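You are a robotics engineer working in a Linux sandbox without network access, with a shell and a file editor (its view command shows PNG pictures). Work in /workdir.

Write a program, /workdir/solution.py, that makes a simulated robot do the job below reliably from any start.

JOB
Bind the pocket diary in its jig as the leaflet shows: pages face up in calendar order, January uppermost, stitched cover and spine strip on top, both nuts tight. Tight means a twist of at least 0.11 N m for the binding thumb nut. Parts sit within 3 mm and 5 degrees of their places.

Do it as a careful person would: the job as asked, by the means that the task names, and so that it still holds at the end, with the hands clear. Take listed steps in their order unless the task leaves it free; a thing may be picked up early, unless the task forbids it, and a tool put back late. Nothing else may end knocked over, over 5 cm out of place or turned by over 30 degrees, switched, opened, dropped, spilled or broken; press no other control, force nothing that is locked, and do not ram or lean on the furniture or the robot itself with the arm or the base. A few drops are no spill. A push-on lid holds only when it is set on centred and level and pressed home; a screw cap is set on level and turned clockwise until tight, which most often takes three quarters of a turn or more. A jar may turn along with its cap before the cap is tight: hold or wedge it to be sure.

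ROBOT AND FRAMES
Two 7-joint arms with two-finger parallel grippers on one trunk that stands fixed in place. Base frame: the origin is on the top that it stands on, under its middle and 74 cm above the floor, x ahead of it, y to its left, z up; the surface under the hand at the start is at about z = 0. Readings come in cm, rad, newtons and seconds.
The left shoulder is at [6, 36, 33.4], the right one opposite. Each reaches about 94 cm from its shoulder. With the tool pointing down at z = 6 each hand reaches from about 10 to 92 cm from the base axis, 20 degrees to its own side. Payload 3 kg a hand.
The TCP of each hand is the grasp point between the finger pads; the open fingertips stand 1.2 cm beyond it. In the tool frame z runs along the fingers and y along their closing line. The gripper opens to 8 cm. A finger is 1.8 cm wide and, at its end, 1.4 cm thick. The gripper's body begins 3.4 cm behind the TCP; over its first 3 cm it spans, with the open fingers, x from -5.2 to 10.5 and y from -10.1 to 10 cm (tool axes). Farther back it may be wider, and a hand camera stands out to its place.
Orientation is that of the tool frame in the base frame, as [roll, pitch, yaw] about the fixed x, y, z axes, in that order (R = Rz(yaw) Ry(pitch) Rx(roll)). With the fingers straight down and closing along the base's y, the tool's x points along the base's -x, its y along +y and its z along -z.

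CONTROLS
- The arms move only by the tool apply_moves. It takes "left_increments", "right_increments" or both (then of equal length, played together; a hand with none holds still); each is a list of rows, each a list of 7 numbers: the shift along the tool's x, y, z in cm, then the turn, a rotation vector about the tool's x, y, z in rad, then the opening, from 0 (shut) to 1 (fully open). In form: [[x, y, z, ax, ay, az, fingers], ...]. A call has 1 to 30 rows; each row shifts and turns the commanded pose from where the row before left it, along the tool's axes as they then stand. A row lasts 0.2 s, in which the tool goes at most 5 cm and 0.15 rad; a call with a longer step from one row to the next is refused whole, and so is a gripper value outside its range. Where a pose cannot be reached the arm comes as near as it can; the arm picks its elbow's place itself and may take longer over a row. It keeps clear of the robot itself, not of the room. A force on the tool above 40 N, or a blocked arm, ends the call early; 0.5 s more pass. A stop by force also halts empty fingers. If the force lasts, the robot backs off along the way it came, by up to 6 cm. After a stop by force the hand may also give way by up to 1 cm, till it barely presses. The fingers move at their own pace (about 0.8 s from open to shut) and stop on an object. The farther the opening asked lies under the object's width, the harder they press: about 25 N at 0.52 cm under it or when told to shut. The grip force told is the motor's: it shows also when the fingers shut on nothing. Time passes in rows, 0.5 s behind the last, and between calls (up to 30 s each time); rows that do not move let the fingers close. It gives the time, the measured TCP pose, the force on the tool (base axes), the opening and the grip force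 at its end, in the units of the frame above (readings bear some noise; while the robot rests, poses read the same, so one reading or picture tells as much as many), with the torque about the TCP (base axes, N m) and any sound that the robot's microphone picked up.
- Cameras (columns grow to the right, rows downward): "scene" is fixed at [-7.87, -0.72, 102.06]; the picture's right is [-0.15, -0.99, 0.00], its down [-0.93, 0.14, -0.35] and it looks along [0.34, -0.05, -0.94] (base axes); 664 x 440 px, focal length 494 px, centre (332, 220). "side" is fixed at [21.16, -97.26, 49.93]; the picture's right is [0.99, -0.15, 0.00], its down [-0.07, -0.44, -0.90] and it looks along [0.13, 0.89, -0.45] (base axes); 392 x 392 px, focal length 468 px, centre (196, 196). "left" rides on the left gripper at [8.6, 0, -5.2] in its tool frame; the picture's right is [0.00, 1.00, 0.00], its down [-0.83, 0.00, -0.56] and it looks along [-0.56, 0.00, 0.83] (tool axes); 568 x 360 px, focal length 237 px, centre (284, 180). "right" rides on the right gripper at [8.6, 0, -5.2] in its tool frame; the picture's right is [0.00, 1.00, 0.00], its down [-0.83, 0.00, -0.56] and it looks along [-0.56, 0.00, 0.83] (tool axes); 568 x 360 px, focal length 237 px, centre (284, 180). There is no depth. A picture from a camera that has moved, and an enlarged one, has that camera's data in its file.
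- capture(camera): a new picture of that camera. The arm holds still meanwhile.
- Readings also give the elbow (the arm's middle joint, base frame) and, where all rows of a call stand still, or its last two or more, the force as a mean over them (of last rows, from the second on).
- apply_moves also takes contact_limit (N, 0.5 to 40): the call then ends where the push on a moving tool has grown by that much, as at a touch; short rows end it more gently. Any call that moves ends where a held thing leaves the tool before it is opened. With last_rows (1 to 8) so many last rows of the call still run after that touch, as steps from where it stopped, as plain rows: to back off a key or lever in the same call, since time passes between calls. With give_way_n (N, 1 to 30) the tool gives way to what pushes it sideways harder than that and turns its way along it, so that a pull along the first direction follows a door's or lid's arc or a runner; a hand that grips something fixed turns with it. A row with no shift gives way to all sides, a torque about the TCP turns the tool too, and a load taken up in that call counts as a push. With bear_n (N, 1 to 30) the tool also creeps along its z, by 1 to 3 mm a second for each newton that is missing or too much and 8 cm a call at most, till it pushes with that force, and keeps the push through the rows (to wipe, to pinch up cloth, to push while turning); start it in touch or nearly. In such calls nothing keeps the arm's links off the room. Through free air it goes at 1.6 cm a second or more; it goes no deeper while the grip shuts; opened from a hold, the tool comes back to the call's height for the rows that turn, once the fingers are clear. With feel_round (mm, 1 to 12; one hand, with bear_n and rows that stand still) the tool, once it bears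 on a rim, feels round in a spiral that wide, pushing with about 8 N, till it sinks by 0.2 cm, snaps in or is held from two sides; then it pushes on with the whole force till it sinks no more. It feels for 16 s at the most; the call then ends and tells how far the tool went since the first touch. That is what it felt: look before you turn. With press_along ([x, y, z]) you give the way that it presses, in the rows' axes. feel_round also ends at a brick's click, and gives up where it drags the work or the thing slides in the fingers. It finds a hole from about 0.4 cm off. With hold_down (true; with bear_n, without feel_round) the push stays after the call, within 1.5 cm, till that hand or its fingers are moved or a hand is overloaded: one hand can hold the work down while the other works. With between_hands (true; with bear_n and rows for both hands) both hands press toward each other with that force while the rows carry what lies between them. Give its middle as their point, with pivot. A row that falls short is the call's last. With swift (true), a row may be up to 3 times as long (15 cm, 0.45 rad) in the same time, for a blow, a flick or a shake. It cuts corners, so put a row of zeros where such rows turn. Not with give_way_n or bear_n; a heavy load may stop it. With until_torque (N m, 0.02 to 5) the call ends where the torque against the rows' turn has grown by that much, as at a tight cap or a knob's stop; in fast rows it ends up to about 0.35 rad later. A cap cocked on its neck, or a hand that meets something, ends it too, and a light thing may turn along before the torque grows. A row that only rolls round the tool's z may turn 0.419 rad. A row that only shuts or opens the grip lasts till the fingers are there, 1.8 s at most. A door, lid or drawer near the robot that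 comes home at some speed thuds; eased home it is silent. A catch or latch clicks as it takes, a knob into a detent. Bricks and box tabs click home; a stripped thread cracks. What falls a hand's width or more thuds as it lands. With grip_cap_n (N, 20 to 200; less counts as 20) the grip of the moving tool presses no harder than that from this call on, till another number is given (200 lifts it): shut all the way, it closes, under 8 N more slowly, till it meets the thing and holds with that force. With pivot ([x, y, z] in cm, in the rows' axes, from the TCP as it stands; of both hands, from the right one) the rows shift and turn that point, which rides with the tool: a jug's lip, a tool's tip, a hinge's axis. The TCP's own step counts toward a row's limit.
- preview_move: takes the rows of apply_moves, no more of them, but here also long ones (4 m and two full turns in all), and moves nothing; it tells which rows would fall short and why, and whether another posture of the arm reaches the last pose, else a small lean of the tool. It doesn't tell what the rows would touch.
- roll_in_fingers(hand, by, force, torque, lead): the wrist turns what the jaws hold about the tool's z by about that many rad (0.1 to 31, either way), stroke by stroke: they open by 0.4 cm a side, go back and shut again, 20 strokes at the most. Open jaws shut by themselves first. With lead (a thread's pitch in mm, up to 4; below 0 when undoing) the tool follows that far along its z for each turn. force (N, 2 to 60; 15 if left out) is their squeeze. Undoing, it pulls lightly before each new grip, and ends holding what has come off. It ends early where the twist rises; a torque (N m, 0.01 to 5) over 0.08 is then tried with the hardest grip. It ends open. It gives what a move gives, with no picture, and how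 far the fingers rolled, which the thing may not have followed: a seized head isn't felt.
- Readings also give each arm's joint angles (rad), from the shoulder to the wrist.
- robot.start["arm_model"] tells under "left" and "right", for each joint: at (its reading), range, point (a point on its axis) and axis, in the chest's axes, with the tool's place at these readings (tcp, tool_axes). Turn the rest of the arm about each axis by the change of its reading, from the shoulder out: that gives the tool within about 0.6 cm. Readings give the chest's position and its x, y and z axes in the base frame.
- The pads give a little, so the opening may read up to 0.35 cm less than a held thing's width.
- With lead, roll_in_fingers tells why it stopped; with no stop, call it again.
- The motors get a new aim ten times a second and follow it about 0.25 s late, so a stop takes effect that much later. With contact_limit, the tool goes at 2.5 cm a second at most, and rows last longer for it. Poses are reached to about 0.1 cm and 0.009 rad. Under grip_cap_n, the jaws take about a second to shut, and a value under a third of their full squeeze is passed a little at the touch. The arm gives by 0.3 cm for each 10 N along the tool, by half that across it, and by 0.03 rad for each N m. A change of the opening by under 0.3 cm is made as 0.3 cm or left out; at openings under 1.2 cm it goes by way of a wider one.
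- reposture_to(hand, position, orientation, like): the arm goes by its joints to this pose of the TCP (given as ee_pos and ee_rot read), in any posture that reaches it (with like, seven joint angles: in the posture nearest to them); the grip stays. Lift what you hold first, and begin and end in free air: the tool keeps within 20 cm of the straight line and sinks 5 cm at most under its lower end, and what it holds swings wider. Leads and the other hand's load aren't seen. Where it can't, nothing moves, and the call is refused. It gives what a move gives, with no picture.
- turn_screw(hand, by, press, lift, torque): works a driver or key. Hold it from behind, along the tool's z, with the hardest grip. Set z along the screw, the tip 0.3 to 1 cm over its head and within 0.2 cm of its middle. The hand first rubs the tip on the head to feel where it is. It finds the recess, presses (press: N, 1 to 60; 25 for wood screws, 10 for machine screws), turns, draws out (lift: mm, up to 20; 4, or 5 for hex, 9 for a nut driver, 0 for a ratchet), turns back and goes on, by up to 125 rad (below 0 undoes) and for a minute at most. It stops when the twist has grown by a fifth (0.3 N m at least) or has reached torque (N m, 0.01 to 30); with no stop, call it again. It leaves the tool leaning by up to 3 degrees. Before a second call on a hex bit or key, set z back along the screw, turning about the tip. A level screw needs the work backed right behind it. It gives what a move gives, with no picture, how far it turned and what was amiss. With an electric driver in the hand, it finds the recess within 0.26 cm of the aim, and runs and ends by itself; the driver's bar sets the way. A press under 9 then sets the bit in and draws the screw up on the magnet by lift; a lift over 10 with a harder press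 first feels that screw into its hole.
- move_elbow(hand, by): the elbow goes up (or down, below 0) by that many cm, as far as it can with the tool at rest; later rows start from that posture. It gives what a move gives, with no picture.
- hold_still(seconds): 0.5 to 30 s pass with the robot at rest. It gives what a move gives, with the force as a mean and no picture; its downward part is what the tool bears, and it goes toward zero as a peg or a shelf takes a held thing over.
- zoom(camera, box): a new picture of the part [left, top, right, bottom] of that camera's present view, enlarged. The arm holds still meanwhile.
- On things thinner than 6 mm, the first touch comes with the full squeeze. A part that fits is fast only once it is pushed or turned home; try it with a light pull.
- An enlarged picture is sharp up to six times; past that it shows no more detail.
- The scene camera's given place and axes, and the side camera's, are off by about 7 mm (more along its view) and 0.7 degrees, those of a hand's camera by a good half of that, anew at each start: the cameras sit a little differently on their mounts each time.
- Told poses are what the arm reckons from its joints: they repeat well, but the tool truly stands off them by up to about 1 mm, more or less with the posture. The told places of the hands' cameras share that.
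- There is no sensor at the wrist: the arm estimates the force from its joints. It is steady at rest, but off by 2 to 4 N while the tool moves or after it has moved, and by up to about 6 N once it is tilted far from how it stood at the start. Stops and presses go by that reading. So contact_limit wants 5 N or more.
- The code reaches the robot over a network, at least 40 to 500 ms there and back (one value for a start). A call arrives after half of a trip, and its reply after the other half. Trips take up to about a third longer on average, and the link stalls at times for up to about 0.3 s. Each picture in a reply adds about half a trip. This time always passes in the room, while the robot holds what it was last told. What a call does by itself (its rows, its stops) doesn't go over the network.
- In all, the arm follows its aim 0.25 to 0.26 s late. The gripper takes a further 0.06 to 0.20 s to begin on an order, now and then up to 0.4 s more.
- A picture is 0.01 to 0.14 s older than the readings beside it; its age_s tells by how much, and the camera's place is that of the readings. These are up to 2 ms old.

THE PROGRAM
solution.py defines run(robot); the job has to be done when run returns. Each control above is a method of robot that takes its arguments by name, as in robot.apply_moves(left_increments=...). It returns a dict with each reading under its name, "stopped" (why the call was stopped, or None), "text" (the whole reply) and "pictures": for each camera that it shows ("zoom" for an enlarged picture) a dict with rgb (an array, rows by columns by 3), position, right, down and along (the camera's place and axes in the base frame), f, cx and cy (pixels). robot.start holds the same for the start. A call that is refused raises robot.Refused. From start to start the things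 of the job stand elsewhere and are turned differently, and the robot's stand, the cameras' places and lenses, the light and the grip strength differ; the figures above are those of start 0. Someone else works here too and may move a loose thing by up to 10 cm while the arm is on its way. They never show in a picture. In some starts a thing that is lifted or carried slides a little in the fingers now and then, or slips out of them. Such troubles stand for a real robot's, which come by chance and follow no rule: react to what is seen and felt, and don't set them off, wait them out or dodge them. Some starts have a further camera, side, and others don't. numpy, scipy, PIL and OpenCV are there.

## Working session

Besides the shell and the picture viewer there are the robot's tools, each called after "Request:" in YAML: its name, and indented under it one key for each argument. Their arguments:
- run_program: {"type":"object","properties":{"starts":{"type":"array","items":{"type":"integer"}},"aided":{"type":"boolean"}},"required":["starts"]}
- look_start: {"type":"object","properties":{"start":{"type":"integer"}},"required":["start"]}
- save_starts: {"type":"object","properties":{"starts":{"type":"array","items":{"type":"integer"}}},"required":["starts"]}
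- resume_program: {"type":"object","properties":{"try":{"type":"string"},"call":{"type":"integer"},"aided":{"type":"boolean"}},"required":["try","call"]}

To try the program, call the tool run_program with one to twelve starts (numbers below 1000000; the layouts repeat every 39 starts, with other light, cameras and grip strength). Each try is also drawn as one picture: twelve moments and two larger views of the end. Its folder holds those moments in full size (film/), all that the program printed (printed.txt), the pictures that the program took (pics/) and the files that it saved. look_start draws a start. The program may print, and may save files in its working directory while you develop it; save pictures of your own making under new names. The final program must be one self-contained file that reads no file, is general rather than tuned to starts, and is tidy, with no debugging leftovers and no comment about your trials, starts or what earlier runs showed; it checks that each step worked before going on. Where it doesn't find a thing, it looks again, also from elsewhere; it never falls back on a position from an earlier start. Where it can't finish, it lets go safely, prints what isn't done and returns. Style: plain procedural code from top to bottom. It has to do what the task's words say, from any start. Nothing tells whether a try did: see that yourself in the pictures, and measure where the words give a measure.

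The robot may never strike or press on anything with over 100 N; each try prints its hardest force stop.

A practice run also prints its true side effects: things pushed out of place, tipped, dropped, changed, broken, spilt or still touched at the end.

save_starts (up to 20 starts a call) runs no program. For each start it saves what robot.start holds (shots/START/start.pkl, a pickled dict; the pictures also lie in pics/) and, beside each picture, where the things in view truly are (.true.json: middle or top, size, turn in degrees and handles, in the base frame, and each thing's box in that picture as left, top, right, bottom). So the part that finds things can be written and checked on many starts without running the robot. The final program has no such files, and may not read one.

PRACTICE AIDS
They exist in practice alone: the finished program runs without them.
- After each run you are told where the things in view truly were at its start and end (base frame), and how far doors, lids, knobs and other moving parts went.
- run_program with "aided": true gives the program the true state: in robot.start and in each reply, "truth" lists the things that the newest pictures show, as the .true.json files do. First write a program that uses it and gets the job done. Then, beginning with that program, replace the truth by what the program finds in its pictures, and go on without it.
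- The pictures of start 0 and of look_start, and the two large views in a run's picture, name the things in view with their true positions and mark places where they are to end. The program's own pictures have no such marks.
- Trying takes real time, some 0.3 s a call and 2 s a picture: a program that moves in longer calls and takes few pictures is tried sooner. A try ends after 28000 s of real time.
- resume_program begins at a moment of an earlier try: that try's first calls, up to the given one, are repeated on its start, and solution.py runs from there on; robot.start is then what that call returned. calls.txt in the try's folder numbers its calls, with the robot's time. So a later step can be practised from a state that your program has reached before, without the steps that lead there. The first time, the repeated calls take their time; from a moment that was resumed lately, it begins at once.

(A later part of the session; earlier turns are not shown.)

```bash
cd /workdir && wc -l src/sol.py && sed -n 1,400p src/sol.py
```

```text
1044 src/sol.py
"""Bind the pocket diary: stack covers, page blocks and spine strip on the posts in the jig, then tighten both nuts.

Lengths are in cm, angles in rad, poses are 4 x 4 matrices. A thing's own frame has its origin under its middle,
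x along its length and the holes or posts toward +y.
"""
from itertools import product

import cv2
import numpy as np
from numpy.linalg import inv, norm
from scipy.ndimage import uniform_filter1d
from scipy.spatial.transform import Rotation

ORDER = ['back cover', 'purple page block', 'orange page block', 'blue page block', 'yellow page block',
         'green page block', 'pink page block', 'front cover', 'spine strip']
NUTS = ['nut', 'propped nut', 'lying nut', 'upturned nut']
SIZES = {**dict.fromkeys(ORDER, (10.4, 5.5, .4)), 'back cover': (10.8, 5.8, .3), 'front cover': (10.8, 5.8, .3),
         'spine strip': (10, 1.5, .4), **dict.fromkeys(NUTS, (1.74, 1.74, 1.25)), 'jig': (16.94, 11.94, .88),
         'leaflet': (4, 42, 0)}
LIES_AT = {**dict.fromkeys(ORDER, 2), 'spine strip': 1.6, **dict.fromkeys(NUTS, 0)}
# Colours relative to the table mat, as log(RB/GG), log(R/B) and log brightness, then their tolerances.
COLOURS = {
    'mat': (0, 0, -.2, .16, .16, 1.2),
    'jig': (.12, .68, -.1, .18, .22, .8),
    'screw': (.24, .02, .1, .2, .23, 1.2),
    'board': (.32, .48, -.7, .15, .3, 1),
    'leaflet': (.24, .08, .2, .12, .13, .7),
    'back cover': (.21, .17, .2, .15, .16, .7),
    'purple page block': (.94, -.22, -.15, .3, .25, 1),
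    'orange page block': (.16, 1.08, -.15, .2, .28, 1),
    'blue page block': (.25, -.65, -.1, .24, .28, 1),
    'yellow page block': (-.46, .98, -.05, .26, .29, 1),
    'green page block': (-.52, .06, -.1, .23, .22, 1),
    'pink page block': (.91, .27, 0, .25, .22, 1),
    'front cover': (.21, .15, .2, .15, .16, .7),
    'spine strip': (.55, .66, -.65, .14, .38, 1),
    **dict.fromkeys(NUTS, (-.28, 1.12, -.4, .42, .55, 1.4))}
POSTS = np.array([[3.3, 1.9, 0], [-3.3, 1.9, 0]])
BED, WALL_TOP, POST_TIP, STACK_TOP = 2.6, 3.5, 6.8, 6.0
LANE_HEIGHT = 10.5
STROKE, TIGHT = 4.4, .125
TILTS = [0, 15, 28, 40, 48, 54, 58, -12, -20, -28]
SIDE = {'left': 1, 'right': -1}
BASES = {'left': np.array([6, 36]), 'right': np.array([6, -36])}
READY_JOINTS = [0, -.45, 0, 2.7, 0, .9, 0]
PARKED_JOINTS = [.9, .15, -2.5, 2.15, .1, 1.1, 0]
DOWN = np.diag([-1., 1, -1, 1])
CELL = .25
GRID = np.stack(np.meshgrid(np.arange(-8, 72, CELL), np.arange(-80, 64, CELL), indexing='ij'), -1)

state = {}


class Trouble(Exception):
    """A step cannot be finished."""


# ---------------------------------------------------------------- geometry

def frame(position, rotation):
    pose = np.eye(4)
    pose[:3, :3], pose[:3, 3] = rotation, position
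    return pose


def shift(x=0., y=0., z=0., rx=0., ry=0., rz=0.):
    return frame([x, y, z], Rotation.from_rotvec([rx, ry, rz]).as_matrix())


def carry(pose, points):
    return np.asarray(points) @ pose[:3, :3].T + pose[:3, 3]


def heading(pose):
    return np.arctan2(pose[1, 0] - pose[0, 1], pose[0, 0] + pose[1, 1])


def lean(pose):
    return np.arccos(min(abs(pose[2, 2]), 1))


def level(pose, height):
    return shift(*pose[:2, 3], height, rz=heading(pose))


def apart(one, other):
    return norm(one[:3, 3] - other[:3, 3])


def block(length, width, high, low=0.):
    return np.array([[x * length / 2, y * width / 2, z] for x in (-1, 1) for y in (-1, 1) for z in (low, high)])


def lathe(profile, x=0., y=0.):
    turn = np.linspace(0, 2 * np.pi, 32, endpoint=False)
    return np.vstack([np.c_[x + r * np.cos(turn), y + r * np.sin(turn), np.full(32, z)] for r, z in profile])


def model_of(name):
    """The convex solids, each with its colour, whose outlines show a thing in a picture."""
    if name == 'jig':
        screws = [(lathe([(.35, 1), (.35, 1.1)], x, y), 'screw') for x in (-7.4, 7.4) for y in (-4.8, 4.8)]
        return [(block(*SIZES[name]), name)] + screws
    if name in NUTS:
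        rests = {'lying nut': shift(.6, 0, .87, ry=-np.pi / 2), 'upturned nut': shift(z=1.25, rx=np.pi)}.get(name, np.eye(4))
        return [(carry(rests, lathe([(.74, 0), (.87, .14), (.87, .92), (.8, 1), (.6, 1.14), (.3, 1.23), (.01, 1.25)])), name)]
    if name in ('post', 'posts'):
        profile = [(.25, state['top']), (.25, POST_TIP - .25), (.18, POST_TIP - .07), (.01, POST_TIP)]
        return [(lathe(profile, x, y), 'nut') for x, y, _ in (POSTS if name == 'posts' else [(0, 0, 0)])]
    if name == 'back cover':
        return [(block(10.3, 5.3, .3, .3), name)]
    return [(block(*SIZES[name]), name)]


# ---------------------------------------------------------------- pictures

def pixels(view, points):
    """Array indices (column, row) of points given in the camera's frame."""
    return points[..., :2] / np.maximum(points[..., 2:], .5) * view['f'] + view['centre']


def sample(image, at):
    return cv2.remap(image, at[..., 0].astype(np.float32), at[..., 1].astype(np.float32), cv2.INTER_LINEAR)


def chroma(rgb):
    return np.log(rgb + 4) @ np.float32([[1, 1, 1 / 3], [-2, 0, 1 / 3], [1, -1, 1 / 3]])


def mat_colour(rgb):
    """The commonest greenish colour of a picture."""
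    tones = chroma(cv2.blur(rgb, (3, 3))).reshape(-1, 3)
    tones = tones[(tones[:, 2] > 3.6) & (tones[:, 0] < -.2)]
    counts, a, b = np.histogram2d(tones[:, 0], tones[:, 1], 60, [[-.7, -.1], [-.3, .35]])
    i, j = np.unravel_index(cv2.GaussianBlur(counts, (0, 0), 2).argmax(), counts.shape)
    return np.median(tones[np.hypot(tones[:, 0] - a[i], tones[:, 1] - b[j]) < .07], 0)


def likeness(view, rgb, colour):
    tone = np.array(COLOURS[colour])
    return 1 / (1 + (((chroma(rgb) - state['mat'][view['name']] - tone[:3]) / tone[3:]) ** 2).sum(-1) ** 2)


def camera_of(view):
    return view['told'] @ state['mount'][view['name']]


def hide(view, solid, pose):
    """Leave the part of a picture that a solid covers out of all later searches."""
    corners = pixels(view, carry(inv(camera_of(view)) @ pose, solid))
    cv2.fillConvexPoly(view['clear'], cv2.convexHull(corners.astype(np.int32)), 0)


def look(name=None, zoom_on=None, times=2):
    """Take a picture, by default with the working hand, and if asked enlarged around a point."""
    name = name or state['hand']
    if zoom_on is None:
        picture = state['robot'].capture(camera=name)['pictures'][name]
    else:
        wide = state['wide'][name]
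        size = 2 * wide['centre'] + 1
        half = size / 2 / times
        moved = wide['tool'] @ inv(tool()) if name in SIDE else np.eye(4)
        middle = pixels(wide, carry(inv(camera_of(wide)) @ moved, zoom_on)).clip(half, size - half)
        box = np.r_[middle - half, middle + half].astype(int).tolist()
        picture = state['robot'].zoom(camera=name, box=box)['pictures']['zoom']
    axes = Rotation.from_matrix(np.transpose([picture['right'], picture['down'], picture['along']]))
    view = {'name': name, 'rgb': picture['rgb'].astype(np.float32), 'f': picture['f'],
            'centre': np.array([picture['cx'], picture['cy']]) - .5, 'told': frame(picture['position'], axes.as_matrix()),
            'clear': np.zeros(picture['rgb'].shape[:2], np.float32)}
    view['clear'][3:-3, 3:-3] = 1
    if name in SIDE:
        view['tool'] = tool()
        pad = block(2, 1.6, 1.25, -1) + [0, .8, 0]
        shank = np.array([[x, y, z] for x in (-1.1, 1.1) for y, z in [(.7, -.8), (1.7, 1), (3.5, -3.4), (2, -3.4)]])
        for solid in (pad, shank):
            for side in (-1, 1):
                hide(view, (solid + [0, width() / 2 - .15, 0]) * [1, side, 1], view['tool'])
    if zoom_on is None:
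        state['wide'][name] = view
    return view


def from_above(view, height):
    """A picture laid onto the grid at this height, and where on the grid it shows anything."""
    at = pixels(view, carry(inv(camera_of(view)), np.dstack([GRID, np.full(GRID.shape[:2], height)])))
    return sample(view['rgb'], at), sample(view['clear'], at)


def spot(view, name, height, near=(0, -5), within=77):
    """The pose at which a thing's colour and size match a picture best, or None if they match nowhere."""
    rgb, seen = from_above(view, height + SIZES[name][2] / 2)
    match = likeness(view, rgb, name) * seen
    if name == 'back cover':
        flower = seen * (chroma(rgb)[..., 0] - state['mat'][view['name']][0] > .9)
        match -= 5 * flower
    half = np.array(SIZES[name][:2]) / 2
    reach = int(norm(half + 1) / CELL)
    offsets = np.dstack(np.mgrid[-reach:reach + 1, -reach:reach + 1]) * CELL
    allowed = norm(GRID - near, axis=2) < within
    best, pose = .25, None
    for yaw in np.radians([0] if name in NUTS else range(-30, 31, 2) if name == 'leaflet' else range(-90, 90, 6)):
        turned = offsets @ shift(rz=yaw)[:2, :2]
        outside = norm(offsets, axis=2) - half[0] if name in NUTS else (abs(turned) - half).max(2)
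        inner = outside < -.1
        ring = (outside > .4) & (outside < 1) & (name != 'leaflet' or turned[..., 0] < 0)
        scores = cv2.filter2D(match, -1, inner / inner.sum()) - 2 * cv2.filter2D(match.clip(0), -1, ring / ring.sum())
        cell = np.unravel_index((scores * allowed).argmax(), scores.shape)
        if scores[cell] * allowed[cell] > best:
            best, pose = scores[cell], shift(*GRID[cell], height, rz=yaw)
    return pose


def outline(view, solid, to_camera):
    """Points along the silhouette of a convex solid, with their pixels and outward normals."""
    corners = pixels(view, carry(to_camera, solid))
    hull = cv2.convexHull(corners.astype(np.float32), returnPoints=False)[:, 0]
    hull = np.r_[hull, hull[0]]
    sides = np.diff(corners[hull], axis=0)
    lengths = norm(sides, axis=1) + 1e-9
    along = np.r_[0, np.cumsum(lengths)]
    steps = np.linspace(0, along[-1], int(np.clip(along[-1] / 5, 12, 200)), endpoint=False)
    points = np.stack([np.interp(steps, along, c) for c in solid[hull].T], 1)
    normals = (sides[:, ::-1] * [1, -1] / lengths[:, None])[np.searchsorted(along, steps, 'right') - 1]
    return points, pixels(view, carry(to_camera, points)), normals


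def find_edges(view, solid, colour, to_camera, reach):
    """Search across a solid's expected outline for the step from its colour to another."""
    points, at, normals = outline(view, solid, to_camera)
    clear = sample(view['clear'], at[None])[0] > .99
    points, at, normals = points[clear], at[clear], normals[clear]
    if not clear.any():
        return points, at, normals, np.zeros(0)
    steps = np.arange(-reach - 5, reach + 5.1, .5)
    line = at[:, None] + steps[:, None] * normals[:, None]
    rgb = np.mean([sample(view['rgb'], line + k * normals[:, None, ::-1] * [1, -1]) for k in (-2, -1, 0, 1, 2)], 0)
    slope = norm(np.gradient(uniform_filter1d(rgb, 3, axis=1), axis=1), axis=2)
    inside = likeness(view, uniform_filter1d(rgb, 4, axis=1), colour)
    drop = np.clip(np.roll(inside, 6, 1) - np.roll(inside, -6, 1), 0, 1)
    peak = (slope >= np.roll(slope, 1, 1)) & (slope >= np.roll(slope, -1, 1)) & (abs(steps) <= reach)
    score = drop * np.sqrt(slope) * peak * (sample(view['clear'], line) > .99)
    row, best = np.arange(len(at)), score.argmax(1)
    before, top, after = (slope[row, np.clip(best + k, 0, len(steps) - 1)] for k in (-1, 0, 1))
    offset = steps[best] + .25 * np.clip((after - before) / (2 * top - before - after + 1e-6), -1, 1)
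    weight = (score[row, best] > 0) * np.clip(drop[row, best] / .4, 0, 1) ** 2
    return points, at + offset[:, None] * normals, normals, weight


def fit(views, name, place, slack, reaches):
    """Find the numbers x, each about as large as its slack, with which place(x, view) lays a thing's
    outlines on the pictures. Also gives the share of those outlines that the pictures confirm."""
    slack = np.maximum(slack, 1e-6)
    x = np.zeros(len(slack))
    for reach in reaches:
        found = [[find_edges(v, *solid, place(x, v), reach) for solid in model_of(name)] for v in views]
        edges = [[np.concatenate(column) for column in zip(*solids)] for solids in found]
        weight = np.concatenate([e[3] for e in edges])

        def misfit(x):
            return np.concatenate([((pixels(v, carry(place(x, v), points)) - at) * normals).sum(1)
                                   for v, (points, at, normals, _) in zip(views, edges)])

        for scale in (1, .5, .3, .2, .2):
            miss = misfit(x)
            slopes = np.stack([misfit(x + d) - miss for d in np.diag(slack) * 1e-3], 1) * 1e3
            trust = weight / (1 + (miss / (scale * reach)) ** 2) ** 2 / (.2 * reach + .9) ** 2
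            x = x - slack * np.linalg.solve(slopes.T * trust @ slopes + np.eye(len(x)), slopes.T @ (trust * miss) + x / slack)
    return x, np.sum(weight * (abs(misfit(x)) < 1.5)) / max(len(weight), 12)


def refine(views, name, pose, slack, reaches=(20, 10, 5, 3)):
    """A thing's pose fitted to pictures, with slack along and about its own axes, and the share confirmed."""
    x, share = fit(views, name, lambda x, view: inv(camera_of(view)) @ pose @ shift(*x), slack, reaches)
    return pose @ shift(*x), share


def locate(views, name, guess):
    """The pose of a thing that lies about at the guess, or None."""
    tilt = 0 if name in NUTS else .1
    pose, _ = refine(views, name, guess, (1, 1, 1 if len(views) > 1 or tilt else 0, tilt, tilt, .1))
    for height in (LIES_AT[name], 0):
        if abs(pose[2, 3] - height) < .3 and lean(pose) < (.25 if name == 'spine strip' else .06):
            pose, _ = refine(views, name, level(pose, height), (.3, .3, 0, 0, 0, .03), (5, 3))
    if refine(views[-1:], name, pose, np.zeros(6), (3,))[1] < .35:
        return None
    if name in ORDER[:-1]:
        holes = lathe([(.08, SIZES[name][2]), (.2, SIZES[name][2])])[None] + POSTS[:, None]
        bright = [sample(views[0]['rgb'], pixels(views[0], carry(inv(camera_of(views[0])) @ pose, holes * side))).mean()
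                  for side in ([1, 1, 1], [1, -1, 1])]
        if bright[1] < .85 * bright[0]:
            pose = pose @ shift(rz=np.pi)
    return pose


# ---------------------------------------------------------------- moving

def call(control, **arguments):
    state['reading'] = getattr(state['robot'], control)(**arguments)
    return state['reading']


def tool(hand=None):
    hand = hand or state['hand']
    return frame(state['reading'][f'{hand}_ee_pos'], Rotation.from_euler('xyz', state['reading'][f'{hand}_ee_rot']).as_matrix())


def width():
    return state['reading'][f"{state['hand']}_width"]


def rows_through(poses, step, turn):
    rows = []
    for start, end in zip(poses, poses[1:]):
        twist = Rotation.from_matrix(start[:3, :3].T @ end[:3, :3]).as_rotvec()
        count = int(max(apart(start, end) / step, norm(twist) / turn)) + 1
        for k in range(count):
            axes = start[:3, :3] @ Rotation.from_rotvec(twist * k / count).as_matrix()
            rows.append([*axes.T @ (end[:3, 3] - start[:3, 3]) / count, *twist / count, state['opening'] / 8])
    return np.array(rows).tolist()


def move(*poses, step=4., turn=.14, **options):
    """Take the working hand through these poses; tells whether it got there without being stopped."""
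    rows = rows_through([tool(), *poses], step, turn)
    for first in range(0, len(rows), 30):
        reply = call('apply_moves', **{f"{state['hand']}_increments": rows[first:first + 30]}, **options)
        if reply['stopped'] or 'out of reach' in reply['text']:
            return False
    return True


def raise_by(height, **options):
    return move(shift(z=height) @ tool(), **options)


def fingers(opening):
    state['opening'] = opening
    call('apply_moves', **{f"{state['hand']}_increments": [[0, 0, 0, 0, 0, 0, opening / 8]]})


def middle_yaw(hand, pose):
    """The upright tool's yaw at this place with the wrist in the middle of its range."""
    out = pose[:2, 3] - BASES[hand]
    return np.arctan2(out[1], out[0]) - SIDE[hand] * np.pi / 4


def stance(hand, pose):
    """A tool pose as position, yaw within the wrist's range, and lean."""
    middle = middle_yaw(hand, pose)
    yaw = middle + (heading(pose @ DOWN) - middle + np.pi) % (2 * np.pi) - np.pi
    return np.r_[pose[:3, 3], yaw, Rotation.from_matrix((shift(rz=-yaw) @ pose @ DOWN)[:3, :3]).as_rotvec()[:2]]


def in_lane(x, y, z, yaw, roll=0., pitch=0.):
    """The nearest tool pose in the free lane between the robot and the leaflet, above all the work."""
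    least = max(28, *[base[0] + np.sqrt(max(31 ** 2 - (y - base[1]) ** 2, 0)) for base in BASES.values()])
    return shift(np.clip(x, least, 41), y, max(z, LANE_HEIGHT), rz=yaw) @ shift(rx=roll, ry=pitch) @ DOWN


def route(hand, start, end):
    first, last = stance(hand, start), stance(hand, end)
    count = int(max(abs(last[1] - first[1]) / 14, abs(last[3] - first[3]) / 1.2)) + 2
    return [in_lane(*between) for between in np.linspace(first, last, count)] + [end]


def travel(pose):
    return move(*route(state['hand'], tool(), pose))


def reachable(*poses):
    """Whether the working hand can travel to the first of these poses and go on through the others."""
    hand = state['hand']
    rows = rows_through([tool(), *route(hand, tool(), poses[0]), *poses[1:]], 100, 3)
    try:
        return 'every row is in reach' in state['robot'].preview_move(**{f'{hand}_increments': rows})['text']
    except state['robot'].Refused:
        return False


def swing_to(pose, joints):
    reply = call('reposture_to', hand=state['hand'], position=pose[:3, 3].tolist(), like=joints,
                 orientation=Rotation.from_matrix(pose[:3, :3]).as_euler('xyz').tolist())
    if reply['stopped']:
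        raise Trouble(f"the {state['hand']} arm was stopped")


def ready_pose():
    return shift(40, 36 * SIDE[state['hand']], 20) @ DOWN


def park():
    """Swing the working arm out to its side, out of the other arm's and the scene camera's way."""
    hand = state['hand']
    if hand is None:
        return
    if not travel(ready_pose()):
        move(shift(*in_lane(*tool()[:2, 3], 0, 0)[:2, 3], 22) @ frame([0, 0, 0], tool()[:3, :3]))
        if tool()[2, 3] < 16:
            raise Trouble(f'the {hand} arm is stuck')
```

```bash
cd /workdir && sed -n 400,760p src/sol.py
```

```text
            raise Trouble(f'the {hand} arm is stuck')
        swing_to(ready_pose(), READY_JOINTS)
    swing_to(shift(5, 86 * SIDE[hand], 35, rz=1.55 * SIDE[hand]) @ DOWN, PARKED_JOINTS)
    state['hand'] = None


def use(hand):
    """Make this the working hand, its arm in a posture with the elbow straight up."""
    if hand != state['hand'] or abs(state['reading'][f'{hand}_joint angles'][2]) > 1:
        park()
        state['hand'] = hand
        swing_to(ready_pose(), READY_JOINTS)


# ---------------------------------------------------------------- the room

def finger_points(opening):
    return np.array([[x, side * (opening / 2 + y), z] for x in (-.9, 0, .9) for side in (-1, 1) for y in (0, .7, 1.4)
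                     for z in (1.2, 0, -1.5)])


def body_points():
    palm = [[x, y, z] for x, z in [(-2, -3.4), (-1, -3.4), (0, -3.4), (1, -3.4), (2, -3.4), (-3, -6), (3, -6), (-3, -10), (3, -10)]
            for y in np.arange(-10, 10.1, .5)]
    back = [[x, y, z] for x, z in [(-3, -3.8), (-4, -4.1), (-5.2, -4.6), (-5.2, -7), (-5.2, -10)] for y in np.arange(-4, 4.1, .5)]
    camera = [[x, y, z] for x, z in [(5, -5), (7, -4.2), (10.5, -5), (11, -6), (10, -8)] for y in np.arange(-2.5, 2.6, .5)]
    return np.vstack([palm, back, camera, lathe([(5, z) for z in range(-28, -11, 4)])])


BODY = body_points()


def gap(points, boxes):
    """The least distance of points from boxes, each given by its middle, half sizes and a rounding."""
    beyond = [(abs(carry(inv(centre), points)) - half, radius) for centre, half, radius in boxes]
    return min((norm(by.clip(0), axis=1) + by.max(1).clip(None, 0)).min() - radius for by, radius in beyond)


def diary_box(top):
    return state['jig'], (5.4, 2.9, top), 0


def clutter(points):
    """How much of the boards, the strip rest and the jig lies under these points, from 0 to 1."""
    return sample(state['clutter'], ((points[None, :, :2] - GRID[0, 0]) / CELL)[..., ::-1])[0]


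def clearance(pose, opening, top):
    """How far the hand at this pose stays from the leaflet, the camera mast, the arms' bases, the boards, the jig
    and a diary that is stacked up to this height."""
    jig, body = state['jig'], carry(pose, BODY)
    boxes = [(state['leaflet'] @ shift(-2.5, ry=.42), (0, 21, 30), 1),
             (np.eye(4), (0, 0, 4), 5), (shift(-2, 0, 10.2), (9.3, 2.3, 1.2), .3), (shift(2, ry=-.18), (0, 0, 60), 2.5),
             *[(shift(*base), (0, 0, 40), 8) for base in BASES.values()],
             *[(jig @ shift(end), (1.8, 3.6, WALL_TOP), 0) for end in (-4.8, 4.8)],
             *[(jig @ shift(*post), (0, 0, POST_TIP - .3), .3) for post in POSTS]]
    boxes += [(jig @ shift(*post), (0, 0, STACK_TOP + .4), .9) for post in POSTS if top > STACK_TOP - .1]
    return min(gap(carry(pose, finger_points(opening)), boxes), gap(body, [*boxes, diary_box(top)]),
               (body[:, 2] - 2.2 * (clutter(body) > .3)).min())


def strain(hand, pose, opening, top):
    """How awkward a tool pose is for want of room or reach; infinite where it cannot be taken.
    Fingers that point away from the arm's base bring the wrist down to the table."""
    own, other = (norm(carry(pose, [0, 0, -20])[:2] - BASES[hand] * [1, side]) for side in (1, -1))
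    outward = pose[:2, 2] @ (pose[:2, 3] - BASES[hand]) / norm(pose[:2, 3] - BASES[hand])
    room = clearance(pose, opening, top) if 25 < own < 81 and outward < .6 else -np.inf
    if room < -.3:
        return np.inf
    return np.maximum([.5 - room, .1 - room, 31 - own, own - 70, 23 - other, outward - .5], 0) @ [6, 30, .3, .1, .6, 20]


def survey():
    """Look at the whole table with both arms out of the way."""
    park()
    view = state['survey'] = look('scene')
    state['mat'].setdefault('scene', mat_colour(view['rgb']))
    rgb, seen = from_above(view, .6)
    wooden = np.maximum(likeness(view, rgb, 'board'), likeness(view, rgb, 'jig')) * seen > .4
    wooden = cv2.morphologyEx(wooden.astype(np.float32), cv2.MORPH_OPEN, np.ones((3, 3)))
    state['clutter'] = cv2.GaussianBlur(wooden, (0, 0), .5 / CELL)
    return view


def calibrate(hand):
    """Look at the jig with the wrist turned several ways, to learn how the camera sits and where the jig is."""
    use(hand)
    views = []
    for yaw, height in [(0, 16), (-.9, 10), (0, 10), (.9, 13), (1.8, 10)]:
        pose = in_lane(*state['jig'][:2, 3], height, -SIDE[hand] * yaw)
        if reachable(pose) and travel(pose):
            views.append(look())
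    if len(views) < 3:
        raise Trouble(f'the {hand} hand does not reach the jig')
    state['mat'][hand] = mat_colour(np.vstack([view['rgb'] for view in views]))
    guess, _ = refine(views, 'jig', state['jig'], (2, 2, 0, 0, 0, .05), (40, 20, 10))
    x, share = fit(views, 'jig', lambda x, view: inv(view['told'] @ shift(*x[:6])) @ guess @ shift(*x[6:8], rz=x[8]),
                   (.4, .4, .4, .01, .01, .01, .5, .5, .02), (20, 10, 5, 3, 3))
    if share < .4:
        raise Trouble(f'the {hand} camera does not see the jig clearly')
    state['mount'][hand] = shift(*x[:6])
    state['jig'] = guess @ shift(*x[6:8], rz=x[8])


def set_up():
    for hand in SIDE:
        state['hand'] = hand
        park()
    view = survey()
    jig = state['jig'] = spot(view, 'jig', 0)
    if jig is None:
        raise Trouble('the jig was not found')
    for hand in ('right', 'left'):
        calibrate(hand)
    state['mount']['scene'] = inv(view['told']) @ shift(*(state['jig'] - jig)[:3, 3]) @ view['told']
    state['leaflet'] = spot(view, 'leaflet', 0, (60, 0), 40)
    if state['leaflet'] is None:
        raise Trouble('the leaflet was not found')


def table_views():
    """Pictures of the table: the last survey, new ones, then what the hands' cameras see from several places."""
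    yield state['survey']
    for _ in range(2):
        yield survey()
    for hand in ('right', 'left'):
        for y, yaw in [(55, 0), (55, 2.6), (20, 2.6), (20, 0), (-5, 0), (-5, 2.6)]:
            use(hand)
            pose = in_lane(30, SIDE[hand] * y, 26, -SIDE[hand] * yaw)
            if reachable(pose) and travel(pose):
                yield look()


# ---------------------------------------------------------------- picking up and setting down

def open_width(name):
    return SIZES[name][1] + (1.3 if name in NUTS else 2.1)


def grip_on(name, yaw, tilt, offset):
    """The tool's pose in a thing's frame; the fingertips reach a little under a flat part and stay above a nut's base."""
    leaning = shift(.5 * np.sin(tilt), ry=tilt) @ DOWN
    tips, body = (-carry(leaning, points)[:, 2].min() for points in (finger_points(0), BODY))
    under = (.3 if name == 'spine strip' else .45) + .4 * abs(np.sin(tilt))
    height = max(tips + .2, body + .12) if name in NUTS else tips - under
    return shift(offset, 0, height, rz=yaw) @ leaning


def goal_of(name, jig):
    """Where a part is to end, given where the jig is seen."""
    below = ORDER[:ORDER.index(name)]
    return jig @ state['seat'] @ shift(0, POSTS[0, 1] * (name == 'spine strip'), BED + sum(SIZES[n][2] for n in below))


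def way_in(pose):
    return [pose @ shift(z=-back) for back in (7.5 / np.cos(lean(pose)), 3, 0)]


def grip_cost(name, pose, hand, yaw, tilt, offset, direct):
    """Upright, central grips are best, and direct ones, with which the hand can also put the thing in its place,
    or turn a fallen nut over. The diary should not hide the thing, nor a board lie under the fingers."""
    grip = grip_on(name, yaw, tilt, offset)
    at, top = pose @ grip, STACK_TOP if direct and name == 'nut' else state['top']
    cost = 2 * abs(tilt) + .3 * abs(offset) + .15 * abs(stance(hand, at)[3]) + (0 if direct else 2.5)
    if name in ORDER:
        cost += 5 * abs(np.sin(yaw))
        if direct:
            cost += strain(hand, level(goal_of(name, state['jig']), POST_TIP - 1) @ grip, SIZES[name][1], top)
    elif direct and name == 'nut' and not 36 < norm(state['jig'][:2, 3] - BASES[hand]) < 72:
        return np.inf
    else:
        cost += 4 * clutter(carry(at, finger_points(open_width(name)))).mean()
    hidden = gap(np.linspace(carry(at, [8.6, 0, -6]), pose[:3, 3] + [0, 0, .8], 15), [diary_box(top)]) < .7
    return cost + hidden + max(strain(hand, between, open_width(name), top) for between in way_in(at))


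def grips(name):
    """The ways to take a thing: hand, yaw, tilt, offset along it, and whether that is direct."""
    around, along = range(0, 360, 15), [0, 180]
    direct, other = {
        **dict.fromkeys(['nut', 'propped nut'], [(around, [0], [0]), (around, TILTS, [0])]),
        'lying nut': [([0], [0, -12, -20], [0]), (along, TILTS, [0])],
        'upturned nut': [(around, [-28], [0]), (around, TILTS, [0])],
        'back cover': [(along, [0], [0])] * 2,
    }.get(name, [(along, TILTS, [0, -1.5, 1.5]), (along + [-22, 22, 158, 202], TILTS, [0, -2, 2, -3.6, 3.6])])
    return [choice for kind, (yaws, tilts, offsets) in [(True, direct), (False, other)]
            for choice in product(SIDE, np.radians(yaws), np.radians(tilts), offsets, [kind])]


def is_handy(name, pose):
    """Whether a hand could easily take a thing from here with a direct grip."""
    return any(grip_cost(name, pose, *choice) < 1 + 2 * abs(choice[2]) * (name in NUTS) for choice in grips(name) if choice[-1])


def choose_grip(name, pose, choices, failed):
    """Take up the hand with the best grip that has room, reaches the thing and can take it on from there."""
    costs = {choice: grip_cost(name, pose, *choice) for choice in choices}
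    for choice, other in product(costs, failed):
        costs[choice] += (choice == other) + 2 * np.cos(choice[1] - other[1]) ** 2
    while min(costs.values()) < np.inf:
        choice = min(costs, key=lambda choice: costs[choice] + .5 * (choice[0] != state['hand']))
        costs[choice] = np.inf
        hand, grip = choice[0], grip_on(name, *choice[1:4])
        way = way_in(pose @ grip)
        onward = route(hand, way[0], way[0])[:1]
        if name in ORDER and choice[-1]:
            goal = goal_of(name, state['jig'])
            onward = route(hand, way[0], level(goal, LANE_HEIGHT - 1) @ grip) + [goal @ grip]
        use(hand)
        if reachable(*way, way[0], *onward):
            return choice, grip
    raise Trouble(f'no hand reaches the {name}')


def holding(name):
    return state['opening'] == 0 and abs(width() - SIZES[name][1] + .05) < (.6 if name == 'propped nut' else .3)


def close_on(name, at):
    """Go down to a grip, or nearly, if the fingertips meet what the thing lies on, and shut the fingers."""
    if not move(at @ shift(z=-1), at, step=.3, contact_limit=6):
        raise_by(.1)
        if apart(tool(), at) > .9:
            return False
    fingers(0)
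    return holding(name)


def find_near(view, name, pose):
    """A thing's pose in a hand's picture, where it was expected or else near by, at whatever height; or None."""
    eye = camera_of(view)[:3, 3]
    for within, height in product([3, 14], dict.fromkeys([pose[2, 3], 0, 2, 4])):
        guess = spot(view, name, height, pose[:2, 3], within) if height < eye[2] - 5 else None
        if guess is not None:
            turn = heading(pose) - heading(guess)
            found = locate([view], name, guess @ shift(rz=turn if name in NUTS else np.pi * (np.cos(turn) < 0)))
            if found is not None:
                return found
    return None


def pick(name, pose, choices=None):
    """Look closely at a thing and lift it, noting its pose in the tool's frame. Gives where it lay, or None."""
    failed = []
    for _ in range(5):
        choice, grip = choose_grip(name, pose, choices or grips(name), failed)
        state['opening'] = open_width(name)
        if not travel(way_in(pose @ grip)[0]):
            failed.append(choice)
            continue
        views = [look()]
        if name in NUTS:
            hide_posts(views[0])
        planned, pose = pose, find_near(views[0], name, pose)
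        if pose is None:
            return None
        if apart(pose, planned) > 2 or np.cos(heading(pose) - heading(planned)) < .95:
            continue
        move(way_in(pose @ grip)[1], contact_limit=8)
        views.append(look())
        planned, pose = pose, locate(views, name, pose)
        if pose is None:
            pose = planned
        elif close_on(name, pose @ grip):
            lay = pose
            if name in ORDER:
                squared = pose @ shift(choice[3], rz=np.arctan(np.tan(choice[1]))) @ shift(-choice[3])
                lay, _ = refine([look()], name, squared, (.3, .3, 0, 0, 0, .05))
            state.update(load=name, held=inv(tool()) @ lay, direct=choice[-1])
            raise_by(1)
            move(way_in(pose @ grip)[0])
            if holding(name):
                return lay
        failed.append(choice)
        fingers(open_width(name))
        move(way_in(pose @ grip)[0])
    return None


def hide_posts(view):
    """Keep the brass posts and the nuts on them from being taken for a loose thing."""
    for post in POSTS:
        hide(view, block(2.3, 2.3, POST_TIP + .7, state['top']), state['jig'] @ shift(*post))


def resting_place(view, pose):
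    """What seems to lie at this pose may rest nearer to the camera, on the diary or on the jig's base."""
    eye, seen = camera_of(view)[:3, 3], carry(pose, [0, 0, .5])
    for height, half in [(min(state['top'], STACK_TOP - .4), (5.4, 2.9)), (1, np.divide(SIZES['jig'][:2], 2))]:
        point = eye + (seen - eye) * (eye[2] - height - .5) / (eye[2] - seen[2])
        if np.all(abs(carry(inv(state['jig']), point)[:2]) < half):
            return shift(*point[:2], height, rz=heading(pose))
    return pose


def search(view, name, *area):
    """Where a thing lies loose in a picture, or None; the next search of that picture passes over it."""
    hide(view, block(30, 44, 0) + [15, 0, 0], state['leaflet'] @ shift(-2, ry=-1.1))
    if name in NUTS:
        hide_posts(view)
    pose = spot(view, name, LIES_AT[name], *area)
    if pose is None:
        return None
    hide(view, block(*np.add(SIZES[name], .5)), pose)
    return resting_place(view, pose)


def how_nut_rests(view, pose):
    """Tell from above whether a nut on the bare mat stands upright, lies on its side or shows its hole.
    Any other nut counts as propped. Gives that name and the nut's pose."""
    if view['name'] != 'scene' or pose[2, 3] > 0 or clutter(carry(pose, lathe([(1.5, 0)]))).max() > .3:
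        return 'propped nut', pose
    park()
    view = look('scene', pose[:3, 3], 6)
    fits = [(name, *refine([view], name, pose @ shift(rz=yaw), (.5, .5, 0, 0, 0, .15), (20, 10, 5, 3)))
            for name, yaw in [('nut', 0), *product(['lying nut'], np.radians(range(0, 360, 30)))]]
    name, pose, share = max(fits, key=lambda fitted: max(fitted[2] + .1, .87) if fitted[0] == 'nut' else fitted[2])
    hole, face = (sample(view['rgb'], pixels(view, carry(inv(camera_of(view)) @ pose, lathe([(r, 1.25)]))[None])).mean()
                  for r in (.1, .5))
    return 'upturned nut' if name == 'nut' and hole < .55 * face else name, pose


def fetch(name, choices=None):
    """Find a thing and pick it up. Gives where it lay."""
    for view in table_views():
        pose = search(view, name)
        if pose is not None:
            lay = pick(*how_nut_rests(view, pose)) if name == 'nut' else pick(name, pose, choices)
            if lay is not None:
                return lay
    raise Trouble(f'the {name} was not found or could not be picked up')


def set_down():
    """Lay the held thing on a free spot of the mat where it is handy; gives that place."""
    hand, name, held = state['hand'], state['load'], state['held']
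    rgb, seen = from_above(state['survey'], 0)
    free = cv2.medianBlur((likeness(state['survey'], rgb, 'mat') * seen > .3).astype(np.uint8), 5)
    room = cv2.distanceTransform(free, cv2.DIST_L2, 5)[::8, ::8] * CELL
    places = [place for place in GRID[::8, ::8][room > max(SIZES[name][0] / 2 + 1.5, 4)]
              if 17 < place[0] < 51 and min(norm(place - base) for base in BASES.values()) > 26]
    options = product(places, [0, -np.pi / 2, np.pi / 2])
    for place, turn in sorted(options, key=lambda option: norm(option[0] - tool()[:2, 3]) + 10 * abs(option[1])):
        pose = shift(*place, rz=heading(tool() @ held) + turn)
        at = pose @ inv(held)
        above = shift(z=7.5) @ at
        if strain(hand, shift(z=.5) @ at, open_width(name), state['top']) < .6 and is_handy(name, pose) \
                and reachable(above, at) and travel(above) and move(shift(z=2.5) @ at):
            move(shift(z=-1) @ at, step=.3, contact_limit=5)
            raise_by(.05)
            fingers(open_width(name))
            move(above)
            hide(state['survey'], block(*SIZES[name]), pose)
            return pose
    raise Trouble(f'there is no free place for the {name}')


def take(name):
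    """Pick up a thing, and take it again from the mat until the grip suits its place.
    A fallen nut is turned over by setting it down with the hand leaning the other way."""
    lay = fetch(name)
```

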